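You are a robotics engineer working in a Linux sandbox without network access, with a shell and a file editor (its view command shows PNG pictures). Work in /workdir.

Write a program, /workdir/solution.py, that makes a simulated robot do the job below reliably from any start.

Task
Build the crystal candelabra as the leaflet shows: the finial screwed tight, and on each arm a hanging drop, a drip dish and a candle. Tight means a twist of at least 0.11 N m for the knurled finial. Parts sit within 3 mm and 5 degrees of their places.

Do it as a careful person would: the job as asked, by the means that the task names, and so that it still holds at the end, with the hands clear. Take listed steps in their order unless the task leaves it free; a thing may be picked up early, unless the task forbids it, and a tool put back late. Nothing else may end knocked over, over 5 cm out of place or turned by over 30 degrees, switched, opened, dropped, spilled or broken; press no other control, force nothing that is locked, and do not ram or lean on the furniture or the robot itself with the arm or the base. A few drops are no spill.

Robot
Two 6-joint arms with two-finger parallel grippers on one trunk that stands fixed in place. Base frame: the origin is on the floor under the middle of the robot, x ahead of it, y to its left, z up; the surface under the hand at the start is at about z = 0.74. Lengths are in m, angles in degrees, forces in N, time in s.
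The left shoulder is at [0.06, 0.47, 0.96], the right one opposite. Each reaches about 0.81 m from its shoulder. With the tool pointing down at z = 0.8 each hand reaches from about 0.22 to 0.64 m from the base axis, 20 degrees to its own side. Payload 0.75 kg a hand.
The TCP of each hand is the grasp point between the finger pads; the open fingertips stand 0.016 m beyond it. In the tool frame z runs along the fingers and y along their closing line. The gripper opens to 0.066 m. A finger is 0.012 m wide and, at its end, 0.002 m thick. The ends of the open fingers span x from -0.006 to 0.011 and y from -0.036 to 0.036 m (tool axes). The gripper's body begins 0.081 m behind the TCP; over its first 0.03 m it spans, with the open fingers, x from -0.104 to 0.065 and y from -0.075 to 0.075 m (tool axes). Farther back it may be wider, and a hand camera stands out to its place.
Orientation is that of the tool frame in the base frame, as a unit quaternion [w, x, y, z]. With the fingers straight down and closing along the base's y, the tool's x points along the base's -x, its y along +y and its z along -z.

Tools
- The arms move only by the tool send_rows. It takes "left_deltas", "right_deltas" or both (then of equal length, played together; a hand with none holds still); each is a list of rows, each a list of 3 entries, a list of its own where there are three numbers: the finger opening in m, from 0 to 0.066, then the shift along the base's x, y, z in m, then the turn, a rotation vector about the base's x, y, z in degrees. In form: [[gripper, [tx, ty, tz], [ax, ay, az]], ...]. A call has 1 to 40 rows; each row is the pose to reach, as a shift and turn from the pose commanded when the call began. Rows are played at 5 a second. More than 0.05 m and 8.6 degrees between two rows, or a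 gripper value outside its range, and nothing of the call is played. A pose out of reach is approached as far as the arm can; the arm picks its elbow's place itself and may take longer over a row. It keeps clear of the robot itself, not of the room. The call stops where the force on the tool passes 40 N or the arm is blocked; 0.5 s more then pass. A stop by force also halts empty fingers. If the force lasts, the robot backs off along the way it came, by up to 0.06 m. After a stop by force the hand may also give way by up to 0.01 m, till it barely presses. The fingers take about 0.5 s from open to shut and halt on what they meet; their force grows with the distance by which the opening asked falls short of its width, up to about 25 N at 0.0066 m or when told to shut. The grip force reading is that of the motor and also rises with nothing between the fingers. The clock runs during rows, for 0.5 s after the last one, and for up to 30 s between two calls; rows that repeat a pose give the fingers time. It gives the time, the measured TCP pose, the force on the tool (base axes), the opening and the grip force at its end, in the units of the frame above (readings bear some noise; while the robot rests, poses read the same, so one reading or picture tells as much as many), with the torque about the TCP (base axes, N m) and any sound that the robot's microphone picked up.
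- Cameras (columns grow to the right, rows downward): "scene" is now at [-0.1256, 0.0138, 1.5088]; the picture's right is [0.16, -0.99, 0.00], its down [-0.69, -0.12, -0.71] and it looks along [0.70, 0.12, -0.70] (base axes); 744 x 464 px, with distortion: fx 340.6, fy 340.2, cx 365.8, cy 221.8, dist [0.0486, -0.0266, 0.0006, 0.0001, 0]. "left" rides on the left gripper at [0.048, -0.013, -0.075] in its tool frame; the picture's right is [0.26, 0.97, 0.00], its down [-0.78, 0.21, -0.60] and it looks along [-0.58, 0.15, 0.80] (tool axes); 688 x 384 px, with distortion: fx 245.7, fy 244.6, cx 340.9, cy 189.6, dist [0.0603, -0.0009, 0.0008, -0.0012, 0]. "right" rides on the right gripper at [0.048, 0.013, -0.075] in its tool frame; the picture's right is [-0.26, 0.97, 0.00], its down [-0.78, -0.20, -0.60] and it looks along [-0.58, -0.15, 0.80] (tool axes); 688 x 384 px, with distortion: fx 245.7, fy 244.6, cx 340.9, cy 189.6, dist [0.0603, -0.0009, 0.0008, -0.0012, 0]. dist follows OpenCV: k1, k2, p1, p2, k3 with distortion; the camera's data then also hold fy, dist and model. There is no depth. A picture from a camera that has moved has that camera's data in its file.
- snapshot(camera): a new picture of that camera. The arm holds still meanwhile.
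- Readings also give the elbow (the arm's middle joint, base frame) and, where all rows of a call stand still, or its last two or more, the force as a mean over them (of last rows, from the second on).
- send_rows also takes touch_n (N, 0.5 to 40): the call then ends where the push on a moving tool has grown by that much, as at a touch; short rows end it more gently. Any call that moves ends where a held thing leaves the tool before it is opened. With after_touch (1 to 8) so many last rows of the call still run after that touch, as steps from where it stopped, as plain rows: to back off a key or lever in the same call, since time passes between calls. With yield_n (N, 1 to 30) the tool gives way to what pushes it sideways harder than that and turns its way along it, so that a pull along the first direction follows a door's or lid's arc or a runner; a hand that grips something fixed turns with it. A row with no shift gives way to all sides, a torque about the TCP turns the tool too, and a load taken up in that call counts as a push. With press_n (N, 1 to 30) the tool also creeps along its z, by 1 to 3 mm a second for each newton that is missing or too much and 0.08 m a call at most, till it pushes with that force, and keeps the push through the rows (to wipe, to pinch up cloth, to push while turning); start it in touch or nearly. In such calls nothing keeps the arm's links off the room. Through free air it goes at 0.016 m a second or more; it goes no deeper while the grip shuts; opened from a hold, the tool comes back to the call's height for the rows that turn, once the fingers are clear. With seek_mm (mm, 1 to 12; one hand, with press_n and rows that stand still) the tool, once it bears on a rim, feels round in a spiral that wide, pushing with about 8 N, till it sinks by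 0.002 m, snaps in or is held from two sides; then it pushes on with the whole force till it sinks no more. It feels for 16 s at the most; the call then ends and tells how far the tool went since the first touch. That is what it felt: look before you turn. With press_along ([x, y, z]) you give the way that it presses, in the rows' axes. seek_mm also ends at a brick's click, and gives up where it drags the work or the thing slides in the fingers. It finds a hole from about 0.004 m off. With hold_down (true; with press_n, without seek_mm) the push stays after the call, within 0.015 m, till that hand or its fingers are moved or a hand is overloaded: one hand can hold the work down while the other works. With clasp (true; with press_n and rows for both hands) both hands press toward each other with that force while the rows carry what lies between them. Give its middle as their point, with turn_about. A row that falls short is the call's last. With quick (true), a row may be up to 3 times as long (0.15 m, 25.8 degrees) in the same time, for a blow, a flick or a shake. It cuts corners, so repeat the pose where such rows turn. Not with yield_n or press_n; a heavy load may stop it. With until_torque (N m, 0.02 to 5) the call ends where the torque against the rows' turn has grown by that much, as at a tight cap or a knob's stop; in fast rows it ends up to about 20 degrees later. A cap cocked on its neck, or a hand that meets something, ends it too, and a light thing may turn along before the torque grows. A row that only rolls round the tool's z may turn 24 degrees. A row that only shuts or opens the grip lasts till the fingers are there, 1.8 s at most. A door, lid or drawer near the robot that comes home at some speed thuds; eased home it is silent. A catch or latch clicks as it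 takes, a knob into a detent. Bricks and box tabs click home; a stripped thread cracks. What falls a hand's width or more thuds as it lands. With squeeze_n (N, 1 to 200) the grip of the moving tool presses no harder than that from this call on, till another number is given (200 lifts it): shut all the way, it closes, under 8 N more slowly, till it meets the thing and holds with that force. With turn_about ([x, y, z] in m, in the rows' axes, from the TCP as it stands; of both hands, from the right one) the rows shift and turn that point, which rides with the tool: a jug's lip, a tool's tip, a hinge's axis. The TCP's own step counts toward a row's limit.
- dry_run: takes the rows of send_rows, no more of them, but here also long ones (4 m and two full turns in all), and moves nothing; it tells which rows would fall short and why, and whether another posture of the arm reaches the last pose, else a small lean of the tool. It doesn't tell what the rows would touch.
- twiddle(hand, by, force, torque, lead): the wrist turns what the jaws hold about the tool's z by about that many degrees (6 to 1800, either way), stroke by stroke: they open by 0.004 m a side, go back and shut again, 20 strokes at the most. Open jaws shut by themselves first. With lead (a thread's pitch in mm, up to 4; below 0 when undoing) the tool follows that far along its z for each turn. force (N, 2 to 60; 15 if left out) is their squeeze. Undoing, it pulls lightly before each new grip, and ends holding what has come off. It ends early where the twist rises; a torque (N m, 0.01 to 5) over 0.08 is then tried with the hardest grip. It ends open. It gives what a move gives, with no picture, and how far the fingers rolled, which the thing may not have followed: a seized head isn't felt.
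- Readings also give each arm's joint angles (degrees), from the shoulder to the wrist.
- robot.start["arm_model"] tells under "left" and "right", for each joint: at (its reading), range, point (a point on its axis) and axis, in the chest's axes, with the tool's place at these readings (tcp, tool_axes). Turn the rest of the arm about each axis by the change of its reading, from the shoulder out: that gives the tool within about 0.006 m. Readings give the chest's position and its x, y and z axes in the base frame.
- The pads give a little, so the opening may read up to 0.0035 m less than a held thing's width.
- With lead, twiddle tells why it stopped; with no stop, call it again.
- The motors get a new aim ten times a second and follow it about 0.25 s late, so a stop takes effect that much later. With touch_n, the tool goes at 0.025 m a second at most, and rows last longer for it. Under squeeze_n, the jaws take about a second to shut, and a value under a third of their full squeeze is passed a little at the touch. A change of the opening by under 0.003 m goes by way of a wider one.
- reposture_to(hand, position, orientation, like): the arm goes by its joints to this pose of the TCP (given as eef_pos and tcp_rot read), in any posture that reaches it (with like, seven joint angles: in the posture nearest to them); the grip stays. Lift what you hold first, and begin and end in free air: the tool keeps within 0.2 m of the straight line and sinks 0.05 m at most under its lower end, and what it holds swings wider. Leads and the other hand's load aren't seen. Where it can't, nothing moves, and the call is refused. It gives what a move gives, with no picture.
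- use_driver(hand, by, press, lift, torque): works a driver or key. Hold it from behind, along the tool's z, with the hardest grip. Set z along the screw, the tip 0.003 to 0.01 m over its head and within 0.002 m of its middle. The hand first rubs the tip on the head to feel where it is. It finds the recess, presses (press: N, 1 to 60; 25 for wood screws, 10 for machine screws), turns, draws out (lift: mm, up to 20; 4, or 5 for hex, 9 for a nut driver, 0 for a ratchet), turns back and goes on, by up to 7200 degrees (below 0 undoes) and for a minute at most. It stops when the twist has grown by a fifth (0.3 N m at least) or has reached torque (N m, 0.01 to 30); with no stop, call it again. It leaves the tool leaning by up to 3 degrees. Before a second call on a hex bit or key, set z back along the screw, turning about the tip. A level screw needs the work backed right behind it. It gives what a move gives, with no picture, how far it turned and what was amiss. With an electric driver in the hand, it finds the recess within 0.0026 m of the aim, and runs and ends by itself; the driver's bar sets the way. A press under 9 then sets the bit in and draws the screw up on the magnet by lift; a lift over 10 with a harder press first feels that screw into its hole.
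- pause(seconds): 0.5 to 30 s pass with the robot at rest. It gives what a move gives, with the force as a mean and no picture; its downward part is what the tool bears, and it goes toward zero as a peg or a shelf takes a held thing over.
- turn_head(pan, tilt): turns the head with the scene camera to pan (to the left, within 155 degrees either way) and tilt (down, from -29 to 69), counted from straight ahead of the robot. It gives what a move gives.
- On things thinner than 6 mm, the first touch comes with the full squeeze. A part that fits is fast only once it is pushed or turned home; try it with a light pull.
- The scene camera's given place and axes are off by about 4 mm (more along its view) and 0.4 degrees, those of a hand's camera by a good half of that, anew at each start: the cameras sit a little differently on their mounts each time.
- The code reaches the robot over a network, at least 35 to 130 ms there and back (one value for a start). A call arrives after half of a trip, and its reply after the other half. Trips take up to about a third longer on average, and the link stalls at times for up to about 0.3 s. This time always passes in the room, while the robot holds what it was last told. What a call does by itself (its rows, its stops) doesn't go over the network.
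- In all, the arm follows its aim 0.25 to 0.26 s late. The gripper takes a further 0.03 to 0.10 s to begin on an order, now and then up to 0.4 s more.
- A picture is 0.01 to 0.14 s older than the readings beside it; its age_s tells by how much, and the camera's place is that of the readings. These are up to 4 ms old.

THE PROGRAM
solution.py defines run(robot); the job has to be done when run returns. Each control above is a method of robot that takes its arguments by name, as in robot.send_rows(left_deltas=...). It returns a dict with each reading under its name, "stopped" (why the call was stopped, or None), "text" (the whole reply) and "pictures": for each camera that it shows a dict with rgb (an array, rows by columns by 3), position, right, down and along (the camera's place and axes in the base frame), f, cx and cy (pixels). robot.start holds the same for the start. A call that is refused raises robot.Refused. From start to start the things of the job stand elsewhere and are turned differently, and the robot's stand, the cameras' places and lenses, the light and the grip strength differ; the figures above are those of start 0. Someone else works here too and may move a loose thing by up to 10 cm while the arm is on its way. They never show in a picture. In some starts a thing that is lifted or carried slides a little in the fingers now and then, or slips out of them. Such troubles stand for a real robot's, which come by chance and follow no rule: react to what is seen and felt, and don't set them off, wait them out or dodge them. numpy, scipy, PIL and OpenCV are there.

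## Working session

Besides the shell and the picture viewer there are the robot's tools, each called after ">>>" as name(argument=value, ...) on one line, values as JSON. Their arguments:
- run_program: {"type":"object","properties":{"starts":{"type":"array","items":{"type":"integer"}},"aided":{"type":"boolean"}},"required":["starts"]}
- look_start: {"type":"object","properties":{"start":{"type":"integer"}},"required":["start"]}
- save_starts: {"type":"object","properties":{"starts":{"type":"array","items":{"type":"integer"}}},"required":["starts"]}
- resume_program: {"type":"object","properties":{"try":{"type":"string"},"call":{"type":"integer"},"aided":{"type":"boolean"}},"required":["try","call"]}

Start 0 reads:
time: 0.0
left_eef_pos: [0.3701, 0.0141, 0.9918]
left_tcp_rot: [0.007, -0.017, 1.0, 0.008]
left_wrist_force: [-0.9, 3.2, 0.2]
left_torque: [-0.25, -0.09, -0.1]
left_opening: 0.065
left_grasp_force: 0.0
left_joint angles: [56.2, 47.5, 0.0, 28.4, -1.2, 104.4, 57.7]
left_elbow: [0.2071, 0.253, 1.1206]
right_eef_pos: [0.316, -0.3796, 1.0632]
right_tcp_rot: [-0.003, -0.001, 1.0, -0.002]
right_wrist_force: [0.9, 1.5, -0.5]
right_torque: [0.01, 0.02, -0.02]
right_opening: 0.0661
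right_grasp_force: 0.0
right_joint angles: [19.5, -16.3, 0.0, 106.6, -0.1, 90.2, 19.3]
right_elbow: [0.0346, -0.4781, 1.265]
chest position: [-0.0001, 0.0002, 0.96]
chest axes: [[1.0, 0.0, 0.0001], [0.0, 1.0, -0.0002], [-0.0001, 0.0002, 1.0]]
head pan, tilt: [9.4, 44.5]
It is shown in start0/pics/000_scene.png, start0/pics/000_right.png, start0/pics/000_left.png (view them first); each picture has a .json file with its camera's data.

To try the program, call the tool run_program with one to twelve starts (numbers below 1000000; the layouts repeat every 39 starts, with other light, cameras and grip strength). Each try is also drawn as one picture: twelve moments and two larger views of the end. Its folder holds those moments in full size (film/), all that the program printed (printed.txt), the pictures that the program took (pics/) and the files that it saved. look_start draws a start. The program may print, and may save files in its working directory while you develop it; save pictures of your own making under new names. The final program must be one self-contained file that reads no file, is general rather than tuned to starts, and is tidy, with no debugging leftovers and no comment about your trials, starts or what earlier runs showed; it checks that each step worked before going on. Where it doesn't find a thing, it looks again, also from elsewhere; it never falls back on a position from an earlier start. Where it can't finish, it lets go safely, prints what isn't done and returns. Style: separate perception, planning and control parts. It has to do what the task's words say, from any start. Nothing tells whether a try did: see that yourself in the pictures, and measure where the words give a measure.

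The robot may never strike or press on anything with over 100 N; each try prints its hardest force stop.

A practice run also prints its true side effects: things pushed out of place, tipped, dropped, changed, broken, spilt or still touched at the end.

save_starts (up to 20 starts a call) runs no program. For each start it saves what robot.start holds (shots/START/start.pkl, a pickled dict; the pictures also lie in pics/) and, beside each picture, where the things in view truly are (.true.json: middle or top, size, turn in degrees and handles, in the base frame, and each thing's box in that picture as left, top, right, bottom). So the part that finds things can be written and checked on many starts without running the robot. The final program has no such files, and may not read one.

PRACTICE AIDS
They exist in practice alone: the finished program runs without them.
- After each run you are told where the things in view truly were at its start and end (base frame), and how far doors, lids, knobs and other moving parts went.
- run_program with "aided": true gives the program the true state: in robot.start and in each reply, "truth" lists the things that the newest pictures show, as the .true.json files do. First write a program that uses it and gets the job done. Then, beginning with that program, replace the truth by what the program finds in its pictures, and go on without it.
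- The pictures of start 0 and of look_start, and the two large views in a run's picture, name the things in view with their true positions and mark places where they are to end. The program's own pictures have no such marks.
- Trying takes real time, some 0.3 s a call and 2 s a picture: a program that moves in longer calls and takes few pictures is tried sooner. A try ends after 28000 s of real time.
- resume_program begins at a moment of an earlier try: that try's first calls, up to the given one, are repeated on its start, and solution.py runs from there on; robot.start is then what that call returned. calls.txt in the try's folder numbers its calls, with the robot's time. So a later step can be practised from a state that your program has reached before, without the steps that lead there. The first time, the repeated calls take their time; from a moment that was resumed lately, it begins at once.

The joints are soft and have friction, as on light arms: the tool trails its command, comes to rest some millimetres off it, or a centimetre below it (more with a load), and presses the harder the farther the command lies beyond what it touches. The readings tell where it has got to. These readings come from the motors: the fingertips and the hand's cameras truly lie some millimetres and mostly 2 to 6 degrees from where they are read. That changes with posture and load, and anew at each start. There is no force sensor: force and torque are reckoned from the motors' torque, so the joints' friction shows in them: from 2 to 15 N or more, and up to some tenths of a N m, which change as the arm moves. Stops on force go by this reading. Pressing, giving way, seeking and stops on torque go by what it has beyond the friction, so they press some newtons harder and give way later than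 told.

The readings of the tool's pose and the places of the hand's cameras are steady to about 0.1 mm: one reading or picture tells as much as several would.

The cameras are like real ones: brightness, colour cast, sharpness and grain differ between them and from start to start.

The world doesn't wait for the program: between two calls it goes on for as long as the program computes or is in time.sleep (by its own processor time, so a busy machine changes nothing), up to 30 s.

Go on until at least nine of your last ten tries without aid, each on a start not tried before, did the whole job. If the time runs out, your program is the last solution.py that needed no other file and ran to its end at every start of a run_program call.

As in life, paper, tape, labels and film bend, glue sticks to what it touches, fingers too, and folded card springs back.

```bash
cd /workdir; ls -laR . | head -50; nproc; free -g; python3 -c "import cv2, scipy, numpy; print(cv2.__version__, scipy.__version__, numpy.__version__)"; cat start0/pics/*.json
```

```text
.:
total 16
drwxr-xr-x  4 agent agent 4096 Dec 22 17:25 .
drwxr-xr-x 22 root  root  4096 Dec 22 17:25 ..
drwxr-xr-x  2 agent agent 4096 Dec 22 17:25 pics
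drwxr-xr-x  3 agent agent 4096 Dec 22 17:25 start0

./pics:
total 8
drwxr-xr-x 2 agent agent 4096 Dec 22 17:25 .
drwxr-xr-x 4 agent agent 4096 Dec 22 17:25 ..

./start0:
total 12
drwxr-xr-x 3 agent agent 4096 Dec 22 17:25 .
drwxr-xr-x 4 agent agent 4096 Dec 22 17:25 ..
drwxr-xr-x 2 agent agent 4096 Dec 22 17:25 pics

./start0/pics:
total 1128
drwxr-xr-x 2 agent agent   4096 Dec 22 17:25 .
drwxr-xr-x 3 agent agent   4096 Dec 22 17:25 ..
-rw-r--r-- 1 agent agent    276 Jan  1  1970 000_left.json
-rw-r--r-- 1 agent agent 340383 Jan  1  1970 000_left.png
-rw-r--r-- 1 agent agent    279 Jan  1  1970 000_right.json
-rw-r--r-- 1 agent agent 353703 Jan  1  1970 000_right.png
-rw-r--r-- 1 agent agent    280 Jan  1  1970 000_scene.json
-rw-r--r-- 1 agent agent 432676 Jan  1  1970 000_scene.png
2
               total        used        free      shared  buff/cache   available
Mem:               3           0           3           0           0           3
Swap:              0           0           0
4.12.0 1.16.1 2.3.5
{"position": [0.3212, -0.002, 1.0663], "right": [-0.2882, 0.9575, 0.0123], "down": [0.7593, 0.2206, 0.6122], "along": [0.5835, 0.1859, -0.7906], "f": 245.7, "cx": 340.9, "cy": 189.6, "fy": 244.6, "dist": [0.0603, -0.0009, 0.0008, -0.0012, 0], "model": "radial", "age_s": 0.04}{"position": [0.2692, -0.3669, 1.1382], "right": [0.2539, 0.9672, -0.0034], "down": [0.7792, -0.2025, 0.5931], "along": [0.573, -0.1532, -0.8051], "f": 245.7, "cx": 340.9, "cy": 189.6, "fy": 244.6, "dist": [0.0603, -0.0009, 0.0008, -0.0012, 0], "model": "radial", "age_s": 0.032}{"position": [-0.1256, 0.0138, 1.5088], "right": [0.1639, -0.9865, 0.0002], "down": [-0.6919, -0.1151, -0.7128], "along": [0.7031, 0.1167, -0.7014], "f": 340.6, "cx": 365.8, "cy": 221.8, "fy": 340.2, "dist": [0.0486, -0.0266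, 0.0006, 0.0001, 0], "model": "radial", "age_s": 0.036}
```

View /workdir/start0/pics/000_scene.png

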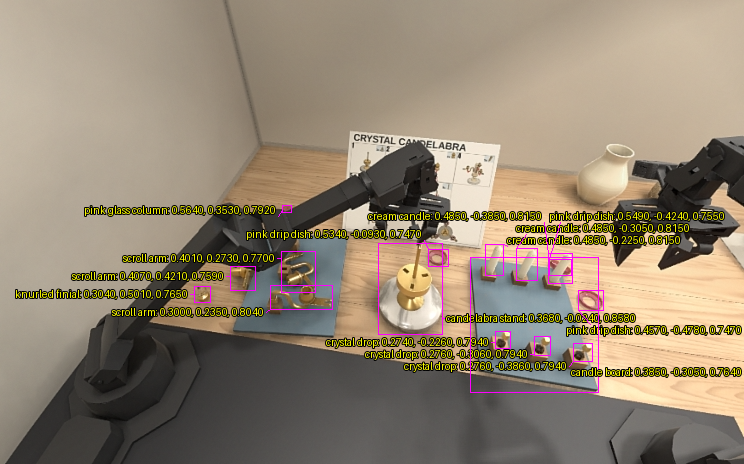

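View /workdir/start0/pics/000_right.png

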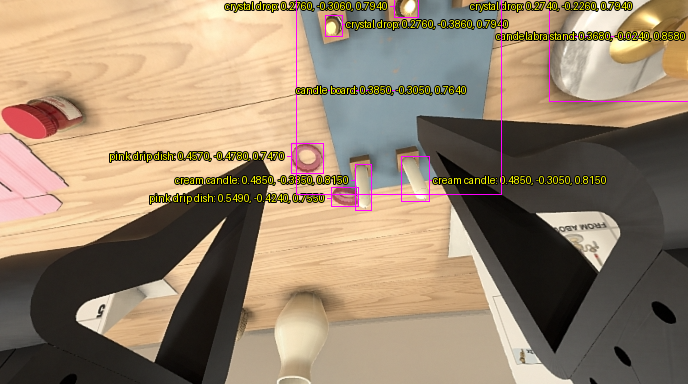

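View /workdir/start0/pics/000_left.png

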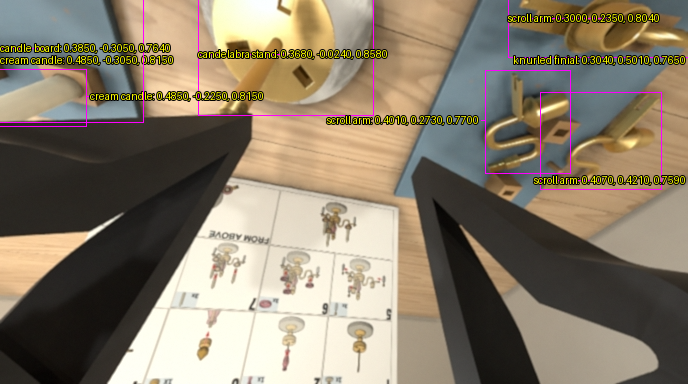

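>>> save_starts(starts=[0,1,2,3,4,5,6,7,8,9,10,11,12,13,14,15,16,17,18,19])

```text
shots/0: start.pkl, pics/000_scene.true.json, pics/000_right.true.json, pics/000_left.true.json
shots/1: start.pkl, pics/000_scene.true.json, pics/000_right.true.json, pics/000_left.true.json
shots/2: start.pkl, pics/000_scene.true.json, pics/000_right.true.json, pics/000_left.true.json
shots/3: start.pkl, pics/000_scene.true.json, pics/000_right.true.json, pics/000_left.true.json
shots/4: start.pkl, pics/000_scene.true.json, pics/000_right.true.json, pics/000_left.true.json
shots/5: start.pkl, pics/000_scene.true.json, pics/000_right.true.json, pics/000_left.true.json
shots/6: start.pkl, pics/000_scene.true.json, pics/000_right.true.json, pics/000_left.true.json
shots/7: start.pkl, pics/000_scene.true.json, pics/000_right.true.json, pics/000_left.true.json
shots/8: start.pkl, pics/000_scene.true.json, pics/000_right.true.json, pics/000_left.true.json
shots/9: start.pkl, pics/000_scene.true.json, pics/000_right.true.json, pics/000_left.true.json
shots/10: start.pkl, pics/000_scene.true.json, pics/000_right.true.json, pics/000_left.true.json
shots/11: start.pkl, pics/000_scene.true.json, pics/000_right.true.json, pics/000_left.true.json
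shots/12: start.pkl, pics/000_scene.true.json, pics/000_right.true.json, pics/000_left.true.json
shots/13: start.pkl, pics/000_scene.true.json, pics/000_right.true.json, pics/000_left.true.json
shots/14: start.pkl, pics/000_scene.true.json, pics/000_right.true.json, pics/000_left.true.json
shots/15: start.pkl, pics/000_scene.true.json, pics/000_right.true.json, pics/000_left.true.json
shots/16: start.pkl, pics/000_scene.true.json, pics/000_right.true.json, pics/000_left.true.json
shots/17: start.pkl, pics/000_scene.true.json, pics/000_right.true.json, pics/000_left.true.json
shots/18: start.pkl, pics/000_scene.true.json, pics/000_right.true.json, pics/000_left.true.json
shots/19: start.pkl, pics/000_scene.true.json, pics/000_right.true.json, pics/000_left.true.json
```

>>> look_start(start=1)

```text
time: 0.0
left_eef_pos: [0.3362, 0.1109, 1.0154]
left_tcp_rot: [-0.004, 0.0, 1.0, 0.005]
left_wrist_force: [0.3, -0.2, -0.9]
left_torque: [0.0, 0.0, -0.01]
left_opening: 0.066
left_grasp_force: 0.2
left_joint angles: [52.4, 19.4, 0.0, 72.1, 0.0, 89.3, 52.4]
left_elbow: [0.155, 0.3463, 1.2233]
right_eef_pos: [0.3657, -0.2041, 1.0313]
right_tcp_rot: [-0.004, -0.001, 1.0, -0.004]
right_wrist_force: [0.1, -0.8, -0.5]
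right_torque: [0.0, 0.01, -0.02]
right_opening: 0.0661
right_grasp_force: 0.1
right_joint angles: [41.0, 9.3, 0.0, 83.6, 0.0, 87.6, 40.8]
right_elbow: [0.1393, -0.3994, 1.2469]
chest position: [-0.0001, 0.0001, 0.96]
chest axes: [[1.0, 0.0004, 0.0], [-0.0004, 1.0, 0.0], [0.0, 0.0, 1.0]]
head pan, tilt: [12.7, 58.8]
pictures: runs/002_start1/pics/000_scene.png, runs/002_start1/pics/000_right.png, runs/002_start1/pics/000_left.png
```

```bash
cd /workdir; cat shots/0/pics/000_scene.true.json; echo; ls shots/0/pics; python3 -c "
import pickle
d=pickle.load(open('shots/0/start.pkl','rb'))
for k,v in d.items():
    if k=='pictures':
        for c,p in v.items(): print(c,{a:(b if a!='rgb' else b.shape) for a,b in p.items()})
    else: print(k,':',v)
"
```

```text
{"time_s": 0.0, "things": [{"name": "candelabra stand", "centre": [0.368, -0.024, 0.858], "size": [0.16, 0.16, 0.235], "yaw": 82.0, "tilt": 0, "foot_top_z": [0.74, 0.975], "box": [378, 243, 442, 334]}, {"name": "scroll arm", "centre": [0.3, 0.235, 0.804], "size": [0.145, 0.038, 0.081], "yaw": -84.0, "tilt": 3, "foot_top_z": [0.76, 0.849], "box": [270, 285, 332, 309]}, {"name": "crystal drop", "centre": [0.274, -0.226, 0.794], "size": [0.019, 0.019, 0.08], "yaw": -90.0, "tilt": 1, "foot_top_z": [0.754, 0.834], "box": [495, 331, 510, 348]}, {"name": "pink drip dish", "centre": [0.457, -0.478, 0.747], "size": [0.056, 0.056, 0.014], "yaw": 10.0, "tilt": 0, "foot_top_z": [0.74, 0.754], "box": [578, 290, 603, 310]}, {"name": "cream candle", "centre": [0.485, -0.225, 0.815], "size": [0.021, 0.021, 0.122], "yaw": -90.0, "tilt": 0, "foot_top_z": [0.754, 0.876], "box": [485, 244, 503, 275]}, {"name": "scroll arm", "centre": [0.407, 0.421, 0.759], "size": [0.145, 0.038, 0.081], "yaw": -167.0, "tilt": 92, "foot_top_z": [0.737,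 0.781], "box": [230, 266, 255, 290]}, {"name": "crystal drop", "centre": [0.276, -0.306, 0.794], "size": [0.019, 0.019, 0.08], "yaw": -90.0, "tilt": 1, "foot_top_z": [0.754, 0.834], "box": [534, 336, 550, 355]}, {"name": "pink drip dish", "centre": [0.534, -0.093, 0.747], "size": [0.056, 0.056, 0.014], "yaw": -167.0, "tilt": 0, "foot_top_z": [0.74, 0.754], "box": [428, 249, 448, 266]}, {"name": "cream candle", "centre": [0.485, -0.305, 0.815], "size": [0.021, 0.021, 0.122], "yaw": -90.0, "tilt": 0, "foot_top_z": [0.754, 0.876], "box": [516, 248, 537, 280]}, {"name": "scroll arm", "centre": [0.401, 0.273, 0.77], "size": [0.145, 0.038, 0.081], "yaw": -134.0, "tilt": 82, "foot_top_z": [0.739, 0.801], "box": [281, 251, 315, 292]}, {"name": "crystal drop", "centre": [0.276, -0.386, 0.794], "size": [0.019, 0.019, 0.08], "yaw": -90.0, "tilt": 1, "foot_top_z": [0.754, 0.834], "box": [573, 343, 592, 361]}, {"name": "pink drip dish", "centre": [0.549, -0.424, 0.755], "size": [0.056, 0.056, 0.014], "yaw": -41.0, "tilt": 26, "foot_top_z": [0.736, 0.775], "box": [549, 259, 571, 275]}, {"name": "cream candle", "centre": [0.485, -0.385, 0.815], "size": [0.021, 0.021, 0.122], "yaw": -90.0, "tilt": 0, "foot_top_z": [0.754, 0.876], "box": [548, 253, 572, 283]}, {"name": "pink glass column", "centre": [0.564, 0.353, 0.792], "size": [0.034, 0.032, 0.105], "yaw": -92.0, "tilt": 0, "foot_top_z": [0.74, 0.845], "box": [282, 205, 291, 212]}, {"name": "knurled finial", "centre": [0.304, 0.501, 0.765], "size": [0.028, 0.028, 0.05], "yaw": -176.0, "tilt": 0, "foot_top_z": [0.74, 0.79], "box": [194, 286, 210, 302]}, {"name": "candle board", "centre": [0.385, -0.305, 0.764], "size": [0.24, 0.32, 0.048], "yaw": -90.0, "tilt": 0, "foot_top_z": [0.74, 0.788], "box": [470, 257, 598, 392]}]}
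000_left.json
000_left.png
000_left.true.json
000_right.json
000_right.png
000_right.true.json
000_scene.json
000_scene.png
000_scene.true.json
stopped : None
text : time: 0.0
left_eef_pos: [0.3701, 0.0141, 0.9918]
left_tcp_rot: [0.007, -0.017, 1.0, 0.008]
left_wrist_force: [-0.9, 3.2, 0.2]
left_torque: [-0.25, -0.09, -0.1]
left_opening: 0.065
left_grasp_force: 0.0
left_joint angles: [56.2, 47.5, 0.0, 28.4, -1.2, 104.4, 57.7]
left_elbow: [0.2071, 0.253, 1.1206]
right_eef_pos: [0.316, -0.3796, 1.0632]
right_tcp_rot: [-0.003, -0.001, 1.0, -0.002]
right_wrist_force: [0.9, 1.5, -0.5]
right_torque: [0.01, 0.02, -0.02]
right_opening: 0.0661
right_grasp_force: 0.0
right_joint angles: [19.5, -16.3, 0.0, 106.6, -0.1, 90.2, 19.3]
right_elbow: [0.0346, -0.4781, 1.265]
chest position: [-0.0001, 0.0002, 0.96]
chest axes: [[1.0, 0.0, 0.0001], [0.0, 1.0, -0.0002], [-0.0001, 0.0002, 1.0]]
head pan, tilt: [9.4, 44.5]
time : 0.0
left_eef_pos : [0.3701, 0.0141, 0.9918]
left_tcp_rot : [0.007, -0.017, 1.0, 0.008]
left_wrist_force : [-0.9, 3.2, 0.2]
left_torque : [-0.25, -0.09, -0.1]
left_opening : 0.065
left_grasp_force : 0.0
left_joint angles : [56.2, 47.5, 0.0, 28.4, -1.2, 104.4, 57.7]
left_elbow : [0.2071, 0.253, 1.1206]
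right_eef_pos : [0.316, -0.3796, 1.0632]
right_tcp_rot : [-0.003, -0.001, 1.0, -0.002]
right_wrist_force : [0.9, 1.5, -0.5]
right_torque : [0.01, 0.02, -0.02]
right_opening : 0.0661
right_grasp_force : 0.0
right_joint angles : [19.5, -16.3, 0.0, 106.6, -0.1, 90.2, 19.3]
right_elbow : [0.0346, -0.4781, 1.265]
chest position : [-0.0001, 0.0002, 0.96]
chest axes : [[1.0, 0.0, 0.0001], [0.0, 1.0, -0.0002], [-0.0001, 0.0002, 1.0]]
head pan, tilt : [9.4, 44.5]
scene {'position': array([-0.1256,  0.0138,  1.5088]), 'right': array([ 1.639e-01, -9.865e-01,  2.000e-04]), 'down': array([-0.6919, -0.1151, -0.7128]), 'along': array([ 0.7031,  0.1167, -0.7014]), 'f': 340.6, 'cx': 365.8, 'cy': 221.8, 'fy': 340.2, 'dist': array([ 0.0486, -0.0266,  0.0006,  0.0001,  0.    ]), 'model': 'radial', 'age_s': 0.036, 'rgb': (464, 744, 3)}
right {'position': array([ 0.2692, -0.3669,  1.1382]), 'right': array([ 0.2539,  0.9672, -0.0034]), 'down': array([ 0.7792, -0.2025,  0.5931]), 'along': array([ 0.573 , -0.1532, -0.8051]), 'f': 245.7, 'cx': 340.9, 'cy': 189.6, 'fy': 244.6, 'dist': array([ 0.0603, -0.0009,  0.0008, -0.0012,  0.    ]), 'model': 'radial', 'age_s': 0.032, 'rgb': (384, 688, 3)}
left {'position': array([ 0.3212, -0.002 ,  1.0663]), 'right': array([-0.2882,  0.9575,  0.0123]), 'down': array([0.7593, 0.2206, 0.6122]), 'along': array([ 0.5835,  0.1859, -0.7906]), 'f': 245.7, 'cx': 340.9, 'cy': 189.6, 'fy': 244.6, 'dist': array([ 0.0603, -0.0009,  0.0008, -0.0012,  0.    ]), 'model': 'radial', 'age_s': 0.04, 'rgb': (384, 688, 3)}
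arm_model : {'left': {'at': [56.19, 47.53, 0.0, 28.44, -1.18, 104.36, 57.74], 'range': [[-175.0, 175.0], [-104.0, 70.0], [0.0, 0.0], [2.0, 178.0], [-175.0, 175.0], [-105.0, 126.0], [-175.0, 175.0]], 'point': [[0.0601, 0.4698, -0.048], [0.0601, 0.4698, 0.0001], [0.0601, 0.4698, 0.0001], [0.2056, 0.2525, 0.1587], [0.3136, 0.0913, 0.2071], [0.3675, 0.0107, 0.2314], [0.3689, 0.0124, 0.1266]], 'axis': [[-0.0001, 0.0002, -1.0], [0.8309, 0.5565, 0.0001], [0.0, 0.0, 0.0], [0.8309, 0.5565, 0.0001], [-0.5399, 0.8061, -0.2423], [0.8279, 0.5605, 0.0201], [-0.0134, -0.0162, 0.9998]], 'slides': [False, False, False, False, False, False, False], 'tcp': [0.3703, 0.0139, 0.0317], 'tool_axes': [[-0.9994, -0.0327, -0.0147], [-0.0329, 0.9993, 0.0157], [0.0141, 0.0162, -0.9998]]}, 'right': {'at': [19.5, -16.28, 0.0, 106.57, -0.08, 90.16, 19.34], 'range': [[-175.0, 175.0], [-104.0, 70.0], [0.0, 0.0], [2.0, 178.0], [-175.0, 175.0], [-105.0, 126.0], [-175.0, 175.0]], 'point': [[0.0601, -0.4702, -0.0481], [0.0601, -0.4702, -0.0001], [0.0601, -0.4702, -0.0001], [0.0347, -0.4792, 0.3046], [0.2232, -0.4125, 0.3036], [0.3175, -0.3791, 0.3031], [0.3168, -0.3795, 0.1983]], 'axis': [[0.0001, -0.0002, 1.0], [-0.3338, 0.9426, 0.0002], [0.0, 0.0, 0.0], [-0.3338, 0.9426, 0.0002], [0.9426, 0.3338, -0.005], [-0.3338, 0.9426, -0.0012], [-0.0069, -0.0038, -1.0]], 'slides': [False, False, False, False, False, False, False], 'tcp': [0.3162, -0.3798, 0.1033], 'tool_axes': [[-1.0, -0.0021, 0.0061], [-0.0021, 1.0, -0.0037], [-0.0061, -0.0038, -1.0]]}}
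```

View /workdir/runs/002_start1/pics/000_scene.png

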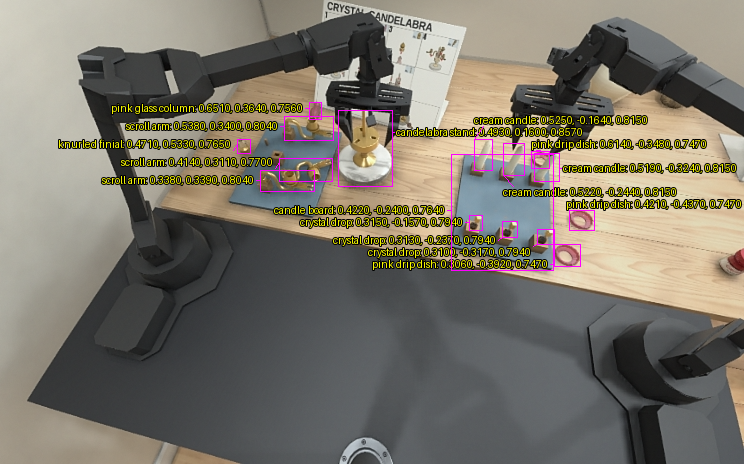

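>>> save_starts(starts=[20,21,22,23,24,25,26,27,28,29,30,31,32,33,34,35,36,37,38])

```text
shots/20: start.pkl, pics/000_scene.true.json, pics/000_right.true.json, pics/000_left.true.json
shots/21: start.pkl, pics/000_scene.true.json, pics/000_right.true.json, pics/000_left.true.json
shots/22: start.pkl, pics/000_scene.true.json, pics/000_right.true.json, pics/000_left.true.json
shots/23: start.pkl, pics/000_scene.true.json, pics/000_right.true.json, pics/000_left.true.json
shots/24: start.pkl, pics/000_scene.true.json, pics/000_right.true.json, pics/000_left.true.json
shots/25: start.pkl, pics/000_scene.true.json, pics/000_right.true.json, pics/000_left.true.json
shots/26: start.pkl, pics/000_scene.true.json, pics/000_right.true.json, pics/000_left.true.json
shots/27: start.pkl, pics/000_scene.true.json, pics/000_right.true.json, pics/000_left.true.json
shots/28: start.pkl, pics/000_scene.true.json, pics/000_right.true.json, pics/000_left.true.json
shots/29: start.pkl, pics/000_scene.true.json, pics/000_right.true.json, pics/000_left.true.json
shots/30: start.pkl, pics/000_scene.true.json, pics/000_right.true.json, pics/000_left.true.json
shots/31: start.pkl, pics/000_scene.true.json, pics/000_right.true.json, pics/000_left.true.json
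shots/32: start.pkl, pics/000_scene.true.json, pics/000_right.true.json, pics/000_left.true.json
shots/33: start.pkl, pics/000_scene.true.json, pics/000_right.true.json, pics/000_left.true.json
shots/34: start.pkl, pics/000_scene.true.json, pics/000_right.true.json, pics/000_left.true.json
shots/35: start.pkl, pics/000_scene.true.json, pics/000_right.true.json, pics/000_left.true.json
shots/36: start.pkl, pics/000_scene.true.json, pics/000_right.true.json, pics/000_left.true.json
shots/37: start.pkl, pics/000_scene.true.json, pics/000_right.true.json, pics/000_left.true.json
shots/38: start.pkl, pics/000_scene.true.json, pics/000_right.true.json, pics/000_left.true.json
```

```bash
cd /workdir; cat > /tmp/st.py <<'E'
import json,pickle,glob
for s in range(39):
    T={}
    for c in ['scene','left','right']:
        for t in json.load(open(f'shots/{s}/pics/000_{c}.true.json'))['things']:
            T[(t['name'],tuple(t['centre']))]=t
    print('---',s,len(T))
    for k in sorted(T):
        t=T[k]
        if 'candle' in t['name'] and 'board' not in t['name'] and t['tilt']<3: continue
        if 'drop' in t['name'] and t['tilt']<3: continue
        print('  ',t['name'],t['centre'],t['size'],t['yaw'],t['tilt'],t['foot_top_z'], {a:b for a,b in t.items() if a not in ('name','centre','size','yaw','tilt','foot_top_z','box')})
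E
sleep 20; python3 /tmp/st.py | head -150
```

```text
--- 0 16
   candelabra stand [0.368, -0.024, 0.858] [0.16, 0.16, 0.235] 82.0 0 [0.74, 0.975] {}
   candle board [0.385, -0.305, 0.764] [0.24, 0.32, 0.048] -90.0 0 [0.74, 0.788] {}
   knurled finial [0.304, 0.501, 0.765] [0.028, 0.028, 0.05] -176.0 0 [0.74, 0.79] {}
   pink drip dish [0.457, -0.478, 0.747] [0.056, 0.056, 0.014] 10.0 0 [0.74, 0.754] {}
   pink drip dish [0.534, -0.093, 0.747] [0.056, 0.056, 0.014] -167.0 0 [0.74, 0.754] {}
   pink drip dish [0.549, -0.424, 0.755] [0.056, 0.056, 0.014] -41.0 26 [0.736, 0.775] {}
   pink glass column [0.564, 0.353, 0.792] [0.034, 0.032, 0.105] -92.0 0 [0.74, 0.845] {}
   scroll arm [0.3, 0.235, 0.804] [0.145, 0.038, 0.081] -84.0 3 [0.76, 0.849] {}
   scroll arm [0.401, 0.273, 0.77] [0.145, 0.038, 0.081] -134.0 82 [0.739, 0.801] {}
   scroll arm [0.407, 0.421, 0.759] [0.145, 0.038, 0.081] -167.0 92 [0.737, 0.781] {}
--- 1 16
   candelabra stand [0.493, 0.16, 0.857] [0.16, 0.16, 0.235] 178.0 0 [0.74, 0.975] {}
   candle board [0.422, -0.24, 0.764] [0.24, 0.32, 0.048] -92.0 0 [0.74, 0.788] {}
   knurled finial [0.471, 0.533, 0.765] [0.028, 0.028, 0.05] 104.0 0 [0.74, 0.79] {}
   pink drip dish [0.306, -0.392, 0.747] [0.056, 0.056, 0.014] 156.0 0 [0.74, 0.754] {}
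   pink drip dish [0.421, -0.437, 0.747] [0.056, 0.056, 0.014] -48.0 0 [0.74, 0.754] {}
   pink drip dish [0.614, -0.348, 0.747] [0.056, 0.056, 0.014] -38.0 0 [0.74, 0.754] {}
   pink glass column [0.651, 0.364, 0.756] [0.034, 0.032, 0.105] -84.0 89 [0.732, 0.78] {}
   scroll arm [0.338, 0.339, 0.804] [0.145, 0.038, 0.081] -90.0 3 [0.76, 0.849] {}
   scroll arm [0.414, 0.311, 0.77] [0.145, 0.038, 0.081] -55.0 82 [0.739, 0.801] {}
   scroll arm [0.538, 0.34, 0.804] [0.145, 0.038, 0.081] -90.0 3 [0.76, 0.849] {}
--- 2 16
   candelabra stand [0.366, 0.2, 0.857] [0.16, 0.16, 0.235] -113.0 0 [0.74, 0.975] {}
   candle board [0.396, -0.086, 0.764] [0.24, 0.32, 0.048] -88.0 0 [0.74, 0.788] {}
   knurled finial [0.347, 0.713, 0.765] [0.028, 0.028, 0.05] 72.0 0 [0.74, 0.79] {}
   pink drip dish [0.451, -0.265, 0.747] [0.056, 0.056, 0.014] 177.0 0 [0.74, 0.754] {}
   pink drip dish [0.536, 0.242, 0.747] [0.056, 0.056, 0.014] -108.0 0 [0.74, 0.754] {}
   pink drip dish [0.574, -0.147, 0.755] [0.056, 0.056, 0.014] -23.0 25 [0.733, 0.776] {}
   pink glass column [0.472, 0.668, 0.792] [0.034, 0.032, 0.105] -175.0 0 [0.74, 0.845] {}
   scroll arm [0.293, 0.43, 0.804] [0.145, 0.038, 0.081] -85.0 3 [0.76, 0.849] {}
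   scroll arm [0.393, 0.439, 0.804] [0.145, 0.038, 0.081] -85.0 3 [0.76, 0.849] {}
   scroll arm [0.492, 0.449, 0.804] [0.145, 0.038, 0.081] -85.0 3 [0.76, 0.849] {}
--- 3 16
   candelabra stand [0.451, 0.193, 0.857] [0.16, 0.16, 0.235] -11.0 0 [0.74, 0.975] {}
   candle board [0.424, -0.178, 0.764] [0.24, 0.32, 0.048] -94.0 0 [0.74, 0.788] {}
   knurled finial [0.415, 0.623, 0.753] [0.028, 0.028, 0.05] 172.0 93 [0.734, 0.773] {}
   pink drip dish [0.352, 0.016, 0.747] [0.056, 0.056, 0.014] -40.0 0 [0.74, 0.754] {}
   pink drip dish [0.435, -0.143, 0.761] [0.056, 0.056, 0.014] -96.0 0 [0.754, 0.768] {}
   pink drip dish [0.552, -0.323, 0.754] [0.056, 0.056, 0.014] 5.0 24 [0.735, 0.774] {}
   pink glass column [0.638, 0.418, 0.792] [0.034, 0.032, 0.105] 139.0 0 [0.74, 0.845] {}
   scroll arm [0.355, 0.431, 0.804] [0.145, 0.038, 0.081] -87.0 3 [0.76, 0.849] {}
   scroll arm [0.455, 0.436, 0.804] [0.145, 0.038, 0.081] -87.0 3 [0.76, 0.849] {}
   scroll arm [0.561, 0.575, 0.768] [0.145, 0.038, 0.081] -126.0 84 [0.726, 0.809] {}
--- 4 16
   candelabra stand [0.486, 0.093, 0.857] [0.16, 0.16, 0.235] 103.0 0 [0.74, 0.975] {}
   candle board [0.411, -0.263, 0.764] [0.24, 0.32, 0.048] -90.0 0 [0.74, 0.788] {}
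   knurled finial [0.571, 0.469, 0.779] [0.028, 0.028, 0.05] -35.0 0 [0.754, 0.804] {}
   pink drip dish [0.354, -0.432, 0.747] [0.056, 0.056, 0.014] -180.0 0 [0.74, 0.754] {}
   pink drip dish [0.404, -0.188, 0.761] [0.056, 0.056, 0.014] -173.0 0 [0.754, 0.768] {}
   pink drip dish [0.412, -0.054, 0.747] [0.056, 0.056, 0.014] -165.0 0 [0.74, 0.754] {}
   pink glass column [0.324, 0.54, 0.792] [0.034, 0.032, 0.105] 14.0 0 [0.74, 0.845] {}
   scroll arm [0.371, 0.404, 0.77] [0.145, 0.038, 0.081] -118.0 83 [0.739, 0.801] {}
   scroll arm [0.418, 0.33, 0.804] [0.145, 0.038, 0.081] -92.0 3 [0.76, 0.849] {}
   scroll arm [0.518, 0.327, 0.804] [0.145, 0.038, 0.081] -92.0 3 [0.76, 0.849] {}
--- 5 16
   candelabra stand [0.387, 0.091, 0.857] [0.16, 0.16, 0.235] 87.0 0 [0.74, 0.975] {}
   candle board [0.424, -0.247, 0.764] [0.24, 0.32, 0.048] -94.0 0 [0.74, 0.788] {}
   knurled finial [0.62, 0.353, 0.765] [0.028, 0.028, 0.05] 116.0 0 [0.74, 0.79] {}
   pink drip dish [0.387, -0.139, 0.761] [0.056, 0.056, 0.014] 110.0 0 [0.754, 0.768] {}
   pink drip dish [0.415, -0.393, 0.751] [0.056, 0.056, 0.014] 89.0 11 [0.738, 0.763] {}
   pink drip dish [0.459, -0.267, 0.761] [0.056, 0.056, 0.014] 146.0 0 [0.754, 0.768] {}
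   pink glass column [0.602, 0.198, 0.792] [0.034, 0.032, 0.105] 129.0 0 [0.74, 0.845] {}
   scroll arm [0.341, 0.346, 0.804] [0.145, 0.038, 0.081] -94.0 3 [0.76, 0.849] {}
   scroll arm [0.441, 0.34, 0.804] [0.145, 0.038, 0.081] -94.0 3 [0.76, 0.849] {}
   scroll arm [0.533, 0.443, 0.791] [0.145, 0.038, 0.081] 79.0 6 [0.744, 0.838] {}
--- 6 16
   candelabra stand [0.502, 0.117, 0.857] [0.16, 0.16, 0.235] -9.0 0 [0.74, 0.975] {}
   candle board [0.474, -0.171, 0.764] [0.24, 0.32, 0.048] -93.0 0 [0.74, 0.788] {}
   knurled finial [0.341, 0.521, 0.779] [0.028, 0.028, 0.05] -77.0 0 [0.754, 0.804] {}
   pink drip dish [0.42, -0.389, 0.747] [0.056, 0.056, 0.014] -138.0 0 [0.74, 0.754] {}
   pink drip dish [0.433, -0.207, 0.761] [0.056, 0.056, 0.014] -159.0 0 [0.754, 0.768] {}
   pink drip dish [0.668, -0.213, 0.747] [0.056, 0.056, 0.014] -33.0 0 [0.74, 0.754] {}
   pink glass column [0.431, 0.26, 0.792] [0.034, 0.032, 0.105] 148.0 0 [0.74, 0.845] {}
   scroll arm [0.364, 0.401, 0.804] [0.145, 0.038, 0.081] -89.0 3 [0.76, 0.849] {}
   scroll arm [0.412, 0.478, 0.77] [0.145, 0.038, 0.081] -62.0 82 [0.739, 0.801] {}
   scroll arm [0.568, 0.437, 0.793] [0.145, 0.038, 0.081] 82.0 1 [0.751, 0.834] {}
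--- 7 16
   candelabra stand [0.385, 0.06, 0.857] [0.16, 0.16, 0.235] -92.0 0 [0.74, 0.975] {}
   candle board [0.457, -0.156, 0.764] [0.24, 0.32, 0.048] -90.0 0 [0.74, 0.788] {}
   knurled finial [0.588, 0.596, 0.779] [0.028, 0.028, 0.05] 106.0 0 [0.754, 0.804] {}
   pink drip dish [0.49, -0.186, 0.761] [0.056, 0.056, 0.014] -114.0 0 [0.754, 0.768] {}
   pink drip dish [0.55, -0.33, 0.747] [0.056, 0.056, 0.014] 163.0 0 [0.74, 0.754] {}
   pink drip dish [0.586, 0.114, 0.747] [0.056, 0.056, 0.014] -47.0 0 [0.74, 0.754] {}
   pink glass column [0.325, 0.296, 0.792] [0.034, 0.032, 0.105] -135.0 0 [0.74, 0.845] {}
   scroll arm [0.405, 0.6, 0.768] [0.145, 0.038, 0.081] -127.0 80 [0.729, 0.806] {}
   scroll arm [0.427, 0.484, 0.804] [0.145, 0.038, 0.081] -104.0 3 [0.76, 0.849] {}
   scroll arm [0.533, 0.481, 0.8] [0.145, 0.038, 0.081] -103.0 2 [0.756, 0.843] {}
--- 8 16
   candelabra stand [0.494, -0.009, 0.857] [0.16, 0.16, 0.235] -72.0 0 [0.74, 0.975] {}
   candle board [0.477, -0.292, 0.764] [0.24, 0.32, 0.048] -94.0 0 [0.74, 0.788] {}
   knurled finial [0.468, 0.426, 0.779] [0.028, 0.028, 0.05] 96.0 0 [0.754, 0.804] {}
   pink drip dish [0.482, -0.387, 0.761] [0.056, 0.056, 0.014] 96.0 0 [0.754, 0.768] {}
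   pink drip dish [0.491, -0.489, 0.747] [0.056, 0.056, 0.014] -8.0 0 [0.74, 0.754] {}
   pink drip dish [0.513, -0.168, 0.759] [0.056, 0.056, 0.014] -143.0 36 [0.729, 0.788] {}
   pink glass column [0.344, 0.157, 0.792] [0.034, 0.032, 0.105] 76.0 0 [0.74, 0.845] {}
   scroll arm [0.397, 0.335, 0.804] [0.145, 0.038, 0.081] -90.0 3 [0.76, 0.849] {}
   scroll arm [0.464, 0.309, 0.77] [0.145, 0.038, 0.081] -49.0 82 [0.739, 0.801] {}
   scroll arm [0.669, 0.418, 0.76] [0.145, 0.038, 0.081] 107.0 103 [0.723, 0.797] {}
--- 9 16
   arm board [0.437, 0.367, 0.764] [0.24, 0.32, 0.048] -90.0 0 [0.74, 0.788] {}
   candelabra stand [0.507, 0.104, 0.857] [0.16, 0.16, 0.235] -102.0 0 [0.74, 0.975] {}
   knurled finial [0.513, 0.538, 0.765] [0.028, 0.028, 0.05] -170.0 0 [0.74, 0.79] {}
   pink drip dish [0.306, 0.034, 0.747] [0.056, 0.056, 0.014] 179.0 0 [0.74, 0.754] {}
   pink drip dish [0.448, -0.424, 0.747] [0.056, 0.056, 0.014] -124.0 0 [0.74, 0.754] {}
   pink drip dish [0.567, -0.057, 0.747] [0.056, 0.056, 0.014] -118.0 0 [0.74, 0.754] {}
   pink glass column [0.436, 0.544, 0.756] [0.034, 0.032, 0.105] 10.0 87 [0.732, 0.78] {}
   scroll arm [0.355, 0.326, 0.793] [0.145, 0.038, 0.081] 115.0 1 [0.751, 0.834] {}
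   scroll arm [0.437, 0.33, 0.804] [0.145, 0.038, 0.081] -90.0 3 [0.76, 0.849] {}
   scroll arm [0.57, 0.342, 0.77] [0.145, 0.038, 0.081] -123.0 82 [0.739, 0.801] {}
--- 10 16
   candelabra stand [0.39, 0.085, 0.857] [0.16, 0.16, 0.235] -169.0 0 [0.74, 0.975] {}
   candle board [0.435, -0.255, 0.764] [0.24, 0.32, 0.048] -90.0 0 [0.74, 0.788] {}
   knurled finial [0.323, 0.499, 0.753] [0.028, 0.028, 0.05] 177.0 93 [0.734, 0.773] {}
   pink drip dish [0.372, -0.076, 0.747] [0.056, 0.056, 0.014] -103.0 0 [0.74, 0.754] {}
   pink drip dish [0.409, -0.422, 0.747] [0.056, 0.056, 0.014] -41.0 0 [0.74, 0.754] {}
   pink drip dish [0.45, -0.317, 0.761] [0.056, 0.056, 0.014] 73.0 0 [0.754, 0.768] {}
   pink glass column [0.448, 0.549, 0.792] [0.034, 0.032, 0.105] 159.0 0 [0.74, 0.845] {}
   scroll arm [0.345, 0.301, 0.804] [0.145, 0.038, 0.081] -85.0 3 [0.76, 0.849] {}
   scroll arm [0.463, 0.402, 0.769] [0.145, 0.038, 0.081] 111.0 75 [0.739, 0.799] {}
   scroll arm [0.545, 0.317, 0.804] [0.145, 0.038, 0.081] -85.0 3 [0.76, 0.849] {}
--- 11 16
   candelabra stand [0.49, 0.038, 0.857] [0.16, 0.16, 0.235] -75.0 0 [0.74, 0.975] {}
   candle board [0.435, -0.305, 0.764] [0.24, 0.32, 0.048] -90.0 0 [0.74, 0.788] {}
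   knurled finial [0.538, 0.486, 0.765] [0.028, 0.028, 0.05] -41.0 0 [0.74, 0.79] {}
   pink drip dish [0.456, -0.309, 0.761] [0.056, 0.056, 0.014] -90.0 0 [0.754, 0.768] {}
   pink drip dish [0.556, -0.13, 0.747] [0.056, 0.056, 0.014] 47.0 0 [0.74, 0.754] {}
   pink drip dish [0.569, -0.47, 0.747] [0.056, 0.056, 0.014] -53.0 0 [0.74, 0.754] {}
   pink glass column [0.395, 0.505, 0.792] [0.034, 0.032, 0.105] 52.0 0 [0.74, 0.845] {}
   scroll arm [0.308, 0.262, 0.804] [0.145, 0.038, 0.081] -89.0 3 [0.76, 0.849] {}
   scroll arm [0.408, 0.263, 0.804] [0.145, 0.038, 0.081] -89.0 3 [0.76, 0.849] {}
   scroll arm [0.508, 0.265, 0.804] [0.145, 0.038, 0.081] -89.0 3 [0.76, 0.849] {}
--- 12 16
   candelabra stand [0.414, 0.074, 0.857] [0.16, 0.16, 0.235] 62.0 0 [0.74, 0.975] {}
   candle board [0.443, -0.246, 0.764] [0.24, 0.32, 0.048] -92.0 0 [0.74, 0.788] {}
   knurled finial [0.482, 0.541, 0.765] [0.028, 0.028, 0.05] 179.0 0 [0.74, 0.79] {}
   pink drip dish [0.592, -0.044, 0.747] [0.056, 0.056, 0.014] 173.0 0 [0.74, 0.754] {}
   pink drip dish [0.599, -0.292, 0.761] [0.056, 0.056, 0.014] 77.0 0 [0.754, 0.768] {}
   pink drip dish [0.601, -0.375, 0.755] [0.056, 0.056, 0.014] -12.0 26 [0.731, 0.778] {}
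   pink glass column [0.543, 0.239, 0.792] [0.034, 0.032, 0.105] -47.0 0 [0.74, 0.845] {}
   scroll arm [0.331, 0.336, 0.774] [0.145, 0.038, 0.081] -138.0 64 [0.725, 0.823] {}
   scroll arm [0.457, 0.335, 0.804] [0.145, 0.038, 0.081] -86.0 3 [0.76, 0.849] {}
   scroll arm [0.648, 0.47, 0.756] [0.145, 0.038, 0.081] -70.0 86 [0.726, 0.786] {}
--- 13 16
   candelabra stand [0.395, 0.046, 0.857] [0.16, 0.16, 0.235] 119.0 0 [0.74, 0.975] {}
   candle board [0.435, -0.305, 0.764] [0.24, 0.32, 0.048] -90.0 0 [0.74, 0.788] {}
   knurled finial [0.373, 0.514, 0.765] [0.028, 0.028, 0.05] 29.0 0 [0.74, 0.79] {}
   pink drip dish [0.323, -0.118, 0.747] [0.056, 0.056, 0.014] 45.0 0 [0.74, 0.754] {}
   pink drip dish [0.381, -0.478, 0.747] [0.056, 0.056, 0.014] -170.0 0 [0.74, 0.754] {}
   pink drip dish [0.536, -0.147, 0.747] [0.056, 0.056, 0.014] 11.0 0 [0.74, 0.754] {}Traceback (most recent call last):
  File "/tmp/st.py", line 12, in <module>
    print('  ',t['name'],t['centre'],t['size'],t['yaw'],t['tilt'],t['foot_top_z'], {a:b for a,b in t.items() if a not in ('name','centre','size','yaw','tilt','foot_top_z','box')})
    ~~~~~^^^^^^^^^^^^^^^^^^^^^^^^^^^^^^^^^^^^^^^^^^^^^^^^^^^^^^^^^^^^^^^^^^^^^^^^^^^^^^^^^^^^^^^^^^^^^^^^^^^^^^^^^^^^^^^^^^^^^^^^^^^^^^^^^^^^^^^^^^^^^^^^^^^^^^^^^^^^^^^^^^^^^^^^^^
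BrokenPipeError: [Errno 32] Broken pipe
```

```bash
cd /workdir; cat > /tmp/st2.py <<'E'
import json,pickle,glob
import numpy as np
rows={}
for s in range(39):
    T={}
    for c in ['scene','left','right']:
        for t in json.load(open(f'shots/{s}/pics/000_{c}.true.json'))['things']:
            T[(t['name'],tuple(t['centre']))]=t
    L=lambda n:[t for t in T.values() if n in t['name']]
    f=lambda t:"(%.2f %.2f %.3f y%d t%d)"%(*t['centre'],t['yaw'],t['tilt'])
    st=L('stand')[0]
    print(s,'S%.2f,%.2f'%tuple(st['centre'][:2]),'A',' '.join("t%d/%.3f/y%d"%(t['tilt'],t['centre'][2],t['yaw']) for t in L('scroll')),'C',*[f(t) for t in L('column')],'F',*[f(t) for t in L('finial')],'D',[t['tilt'] for t in L('dish')], 'odd',[t['name']+f(t) for t in L('cream')+L('drop') if t['tilt']>3], set(t['name'] for t in T.values())-{'candelabra stand','candle board','knurled finial','pink drip dish','pink glass column','scroll arm','cream candle','crystal drop','arm board'} or '')
E
python3 /tmp/st2.py
```

```text
0 S0.37,-0.02 A t3/0.804/y-84 t92/0.759/y-167 t82/0.770/y-134 C (0.56 0.35 0.792 y-92 t0) F (0.30 0.50 0.765 y-176 t0) D [0, 0, 26] odd [] 
1 S0.49,0.16 A t3/0.804/y-90 t82/0.770/y-55 t3/0.804/y-90 C (0.65 0.36 0.756 y-84 t89) F (0.47 0.53 0.765 y104 t0) D [0, 0, 0] odd [] 
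2 S0.37,0.20 A t3/0.804/y-85 t3/0.804/y-85 t3/0.804/y-85 C (0.47 0.67 0.792 y-175 t0) F (0.35 0.71 0.765 y72 t0) D [0, 0, 25] odd [] 
3 S0.45,0.19 A t3/0.804/y-87 t3/0.804/y-87 t84/0.768/y-126 C (0.64 0.42 0.792 y139 t0) F (0.41 0.62 0.753 y172 t93) D [24, 0, 0] odd [] 
4 S0.49,0.09 A t83/0.770/y-118 t3/0.804/y-92 t3/0.804/y-92 C (0.32 0.54 0.792 y14 t0) F (0.57 0.47 0.779 y-35 t0) D [0, 0, 0] odd [] 
5 S0.39,0.09 A t3/0.804/y-94 t3/0.804/y-94 t6/0.791/y79 C (0.60 0.20 0.792 y129 t0) F (0.62 0.35 0.765 y116 t0) D [0, 0, 11] odd [] 
6 S0.50,0.12 A t3/0.804/y-89 t82/0.770/y-62 t1/0.793/y82 C (0.43 0.26 0.792 y148 t0) F (0.34 0.52 0.779 y-77 t0) D [0, 0, 0] odd [] 
7 S0.39,0.06 A t80/0.768/y-127 t3/0.804/y-104 t2/0.800/y-103 C (0.33 0.30 0.792 y-135 t0) F (0.59 0.60 0.779 y106 t0) D [0, 0, 0] odd [] 
8 S0.49,-0.01 A t3/0.804/y-90 t82/0.770/y-49 t103/0.760/y107 C (0.34 0.16 0.792 y76 t0) F (0.47 0.43 0.779 y96 t0) D [36, 0, 0] odd [] 
9 S0.51,0.10 A t1/0.793/y115 t3/0.804/y-90 t82/0.770/y-123 C (0.44 0.54 0.756 y10 t87) F (0.51 0.54 0.765 y-170 t0) D [0, 0, 0] odd [] 
10 S0.39,0.09 A t3/0.804/y-85 t75/0.769/y111 t3/0.804/y-85 C (0.45 0.55 0.792 y159 t0) F (0.32 0.50 0.753 y177 t93) D [0, 0, 0] odd [] 
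11 S0.49,0.04 A t3/0.804/y-89 t3/0.804/y-89 t3/0.804/y-89 C (0.40 0.51 0.792 y52 t0) F (0.54 0.49 0.765 y-41 t0) D [0, 0, 0] odd [] 
12 S0.41,0.07 A t64/0.774/y-138 t3/0.804/y-86 t86/0.756/y-70 C (0.54 0.24 0.792 y-47 t0) F (0.48 0.54 0.765 y179 t0) D [26, 0, 0] odd [] 
13 S0.40,0.05 A t3/0.804/y-92 t3/0.804/y-92 t3/0.804/y-92 C (0.44 0.43 0.806 y-78 t0) F (0.37 0.51 0.765 y29 t0) D [0, 0, 0] odd [] 
14 S0.43,0.10 A t3/0.804/y-97 t3/0.804/y-97 t90/0.770/y84 C (0.68 0.34 0.763 y-68 t80) F (0.43 0.46 0.779 y-8 t0) D [0, 11, 0] odd [] 
15 S0.38,0.12 A t76/0.768/y-121 t3/0.804/y-91 t60/0.776/y-120 C (0.52 0.46 0.806 y123 t0) F (0.45 0.53 0.765 y-118 t0) D [0, 0, 0] odd [] 
16 S0.58,0.15 A t3/0.804/y-86 t61/0.775/y-72 t80/0.770/y70 C (0.41 0.66 0.792 y21 t0) F (0.59 0.56 0.779 y107 t0) D [0, 0, 38] odd [] {'chutney'}
17 S0.48,0.12 A t3/0.804/y-82 t84/0.768/y72 t3/0.804/y-82 C (0.53 0.55 0.806 y159 t0) F (0.59 0.47 0.779 y-89 t0) D [0, 0, 0] odd [] 
18 S0.41,-0.08 A t2/0.793/y111 t3/0.804/y-94 t3/0.804/y-94 C (0.42 0.15 0.792 y-138 t0) F (0.49 0.12 0.765 y-177 t0) D [0, 0, 0] odd [] 
19 S0.36,-0.03 A t3/0.804/y-85 t3/0.804/y-85 t3/0.804/y-85 C (0.43 0.51 0.792 y100 t0) F (0.25 0.46 0.779 y-94 t0) D [0, 0, 0] odd [] 
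20 S0.46,-0.03 A t3/0.804/y-86 t82/0.770/y73 t3/0.804/y-86 C (0.38 0.56 0.792 y52 t0) F (0.64 0.31 0.753 y93 t93) D [0, 0, 0] odd [] 
21 S0.39,0.03 A t3/0.804/y-86 t3/0.804/y-86 t60/0.776/y-48 C (0.35 0.18 0.792 y-173 t0) F (0.64 0.46 0.753 y-82 t93) D [0, 0, 0] odd [] 
22 S0.37,0.20 A t3/0.804/y-95 t84/0.768/y57 t3/0.804/y-95 C (0.41 0.54 0.806 y-9 t0) F (0.60 0.50 0.779 y133 t0) D [27, 0, 12] odd [] {'chutney'}
23 S0.40,0.05 A t3/0.804/y-92 t3/0.804/y-92 t82/0.770/y-31 C (0.56 0.14 0.792 y-88 t0) F (0.53 0.44 0.779 y2 t0) D [0, 0, 0] odd [] 
24 S0.49,0.02 A t1/0.793/y109 t3/0.804/y-90 t29/0.788/y93 C (0.60 0.17 0.792 y17 t0) F (0.43 0.44 0.779 y-12 t0) D [36, 0, 0] odd [] 
25 S0.45,0.06 A t3/0.804/y-89 t3/0.804/y-89 t3/0.804/y-89 C (0.55 0.26 0.806 y164 t0) F (0.36 0.49 0.765 y108 t0) D [0, 17, 0] odd [] 
26 S0.46,0.02 A t3/0.804/y-90 t3/0.804/y-90 t3/0.804/y-90 C (0.45 0.16 0.792 y120 t0) F (0.38 0.19 0.765 y-175 t0) D [0, 12, 0] odd [] 
27 S0.52,0.16 A t3/0.804/y-91 t99/0.780/y-106 t3/0.804/y-91 C (0.53 0.59 0.792 y172 t0) F (0.38 0.57 0.765 y-126 t0) D [0, 16, 0] odd [] 
28 S0.39,0.11 A t134/0.774/y-84 t3/0.804/y-90 t82/0.770/y10 C (0.46 0.54 0.792 y-73 t0) F (0.54 0.25 0.779 y-119 t0) D [0, 0, 0] odd [] 
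29 S0.49,0.02 A t3/0.804/y-97 t3/0.804/y-97 t118/0.773/y-116 C (0.59 0.47 0.806 y-8 t0) F (0.34 0.18 0.765 y-107 t0) D [0, 0, 30] odd [] 
30 S0.46,0.07 A t1/0.793/y75 t3/0.804/y-91 t1/0.793/y82 C (0.62 0.35 0.792 y-51 t0) F (0.49 0.55 0.765 y-95 t0) D [0, 0, 0] odd [] 
31 S0.39,0.22 A t3/0.804/y-83 t82/0.770/y-105 t90/0.759/y-85 C (0.51 0.67 0.792 y26 t0) F (0.25 0.68 0.765 y-38 t0) D [0, 0, 0] odd [] 
32 S0.46,0.13 A t1/0.792/y104 t3/0.804/y-92 t82/0.770/y67 C (0.55 0.58 0.792 y127 t0) F (0.51 0.25 0.765 y176 t0) D [12, 0, 11] odd [] 
33 S0.43,0.04 A t3/0.804/y-96 t3/0.804/y-96 t3/0.804/y-96 C (0.41 0.19 0.792 y124 t0) F (0.56 0.45 0.779 y-160 t0) D [0, 12, 33] odd [] 
34 S0.39,0.06 A t3/0.804/y-89 t3/0.804/y-89 t3/0.804/y-89 C (0.46 0.50 0.756 y-178 t87) F (0.49 0.35 0.779 y173 t0) D [0, 0, 16] odd [] 
35 S0.49,0.07 A t73/0.769/y-96 t3/0.804/y-88 t3/0.804/y-88 C (0.47 0.28 0.792 y179 t0) F (0.47 0.22 0.765 y178 t0) D [0, 19, 0] odd [] 
36 S0.43,0.06 A t3/0.804/y-91 t3/0.804/y-91 t106/0.771/y155 C (0.51 0.22 0.792 y-179 t0) F (0.58 0.44 0.779 y91 t0) D [0, 31, 0] odd [] 
37 S0.35,0.05 A t3/0.804/y-88 t77/0.769/y-101 t3/0.804/y-88 C (0.40 0.18 0.792 y86 t0) F (0.36 0.47 0.779 y-142 t0) D [0, 0, 27] odd [] 
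38 S0.39,-0.03 A t3/0.804/y-82 t2/0.793/y74 t3/0.804/y-82 C (0.39 0.40 0.806 y-77 t0) F (0.60 0.33 0.779 y-138 t0) D [0, 24, 0] odd [] 
```

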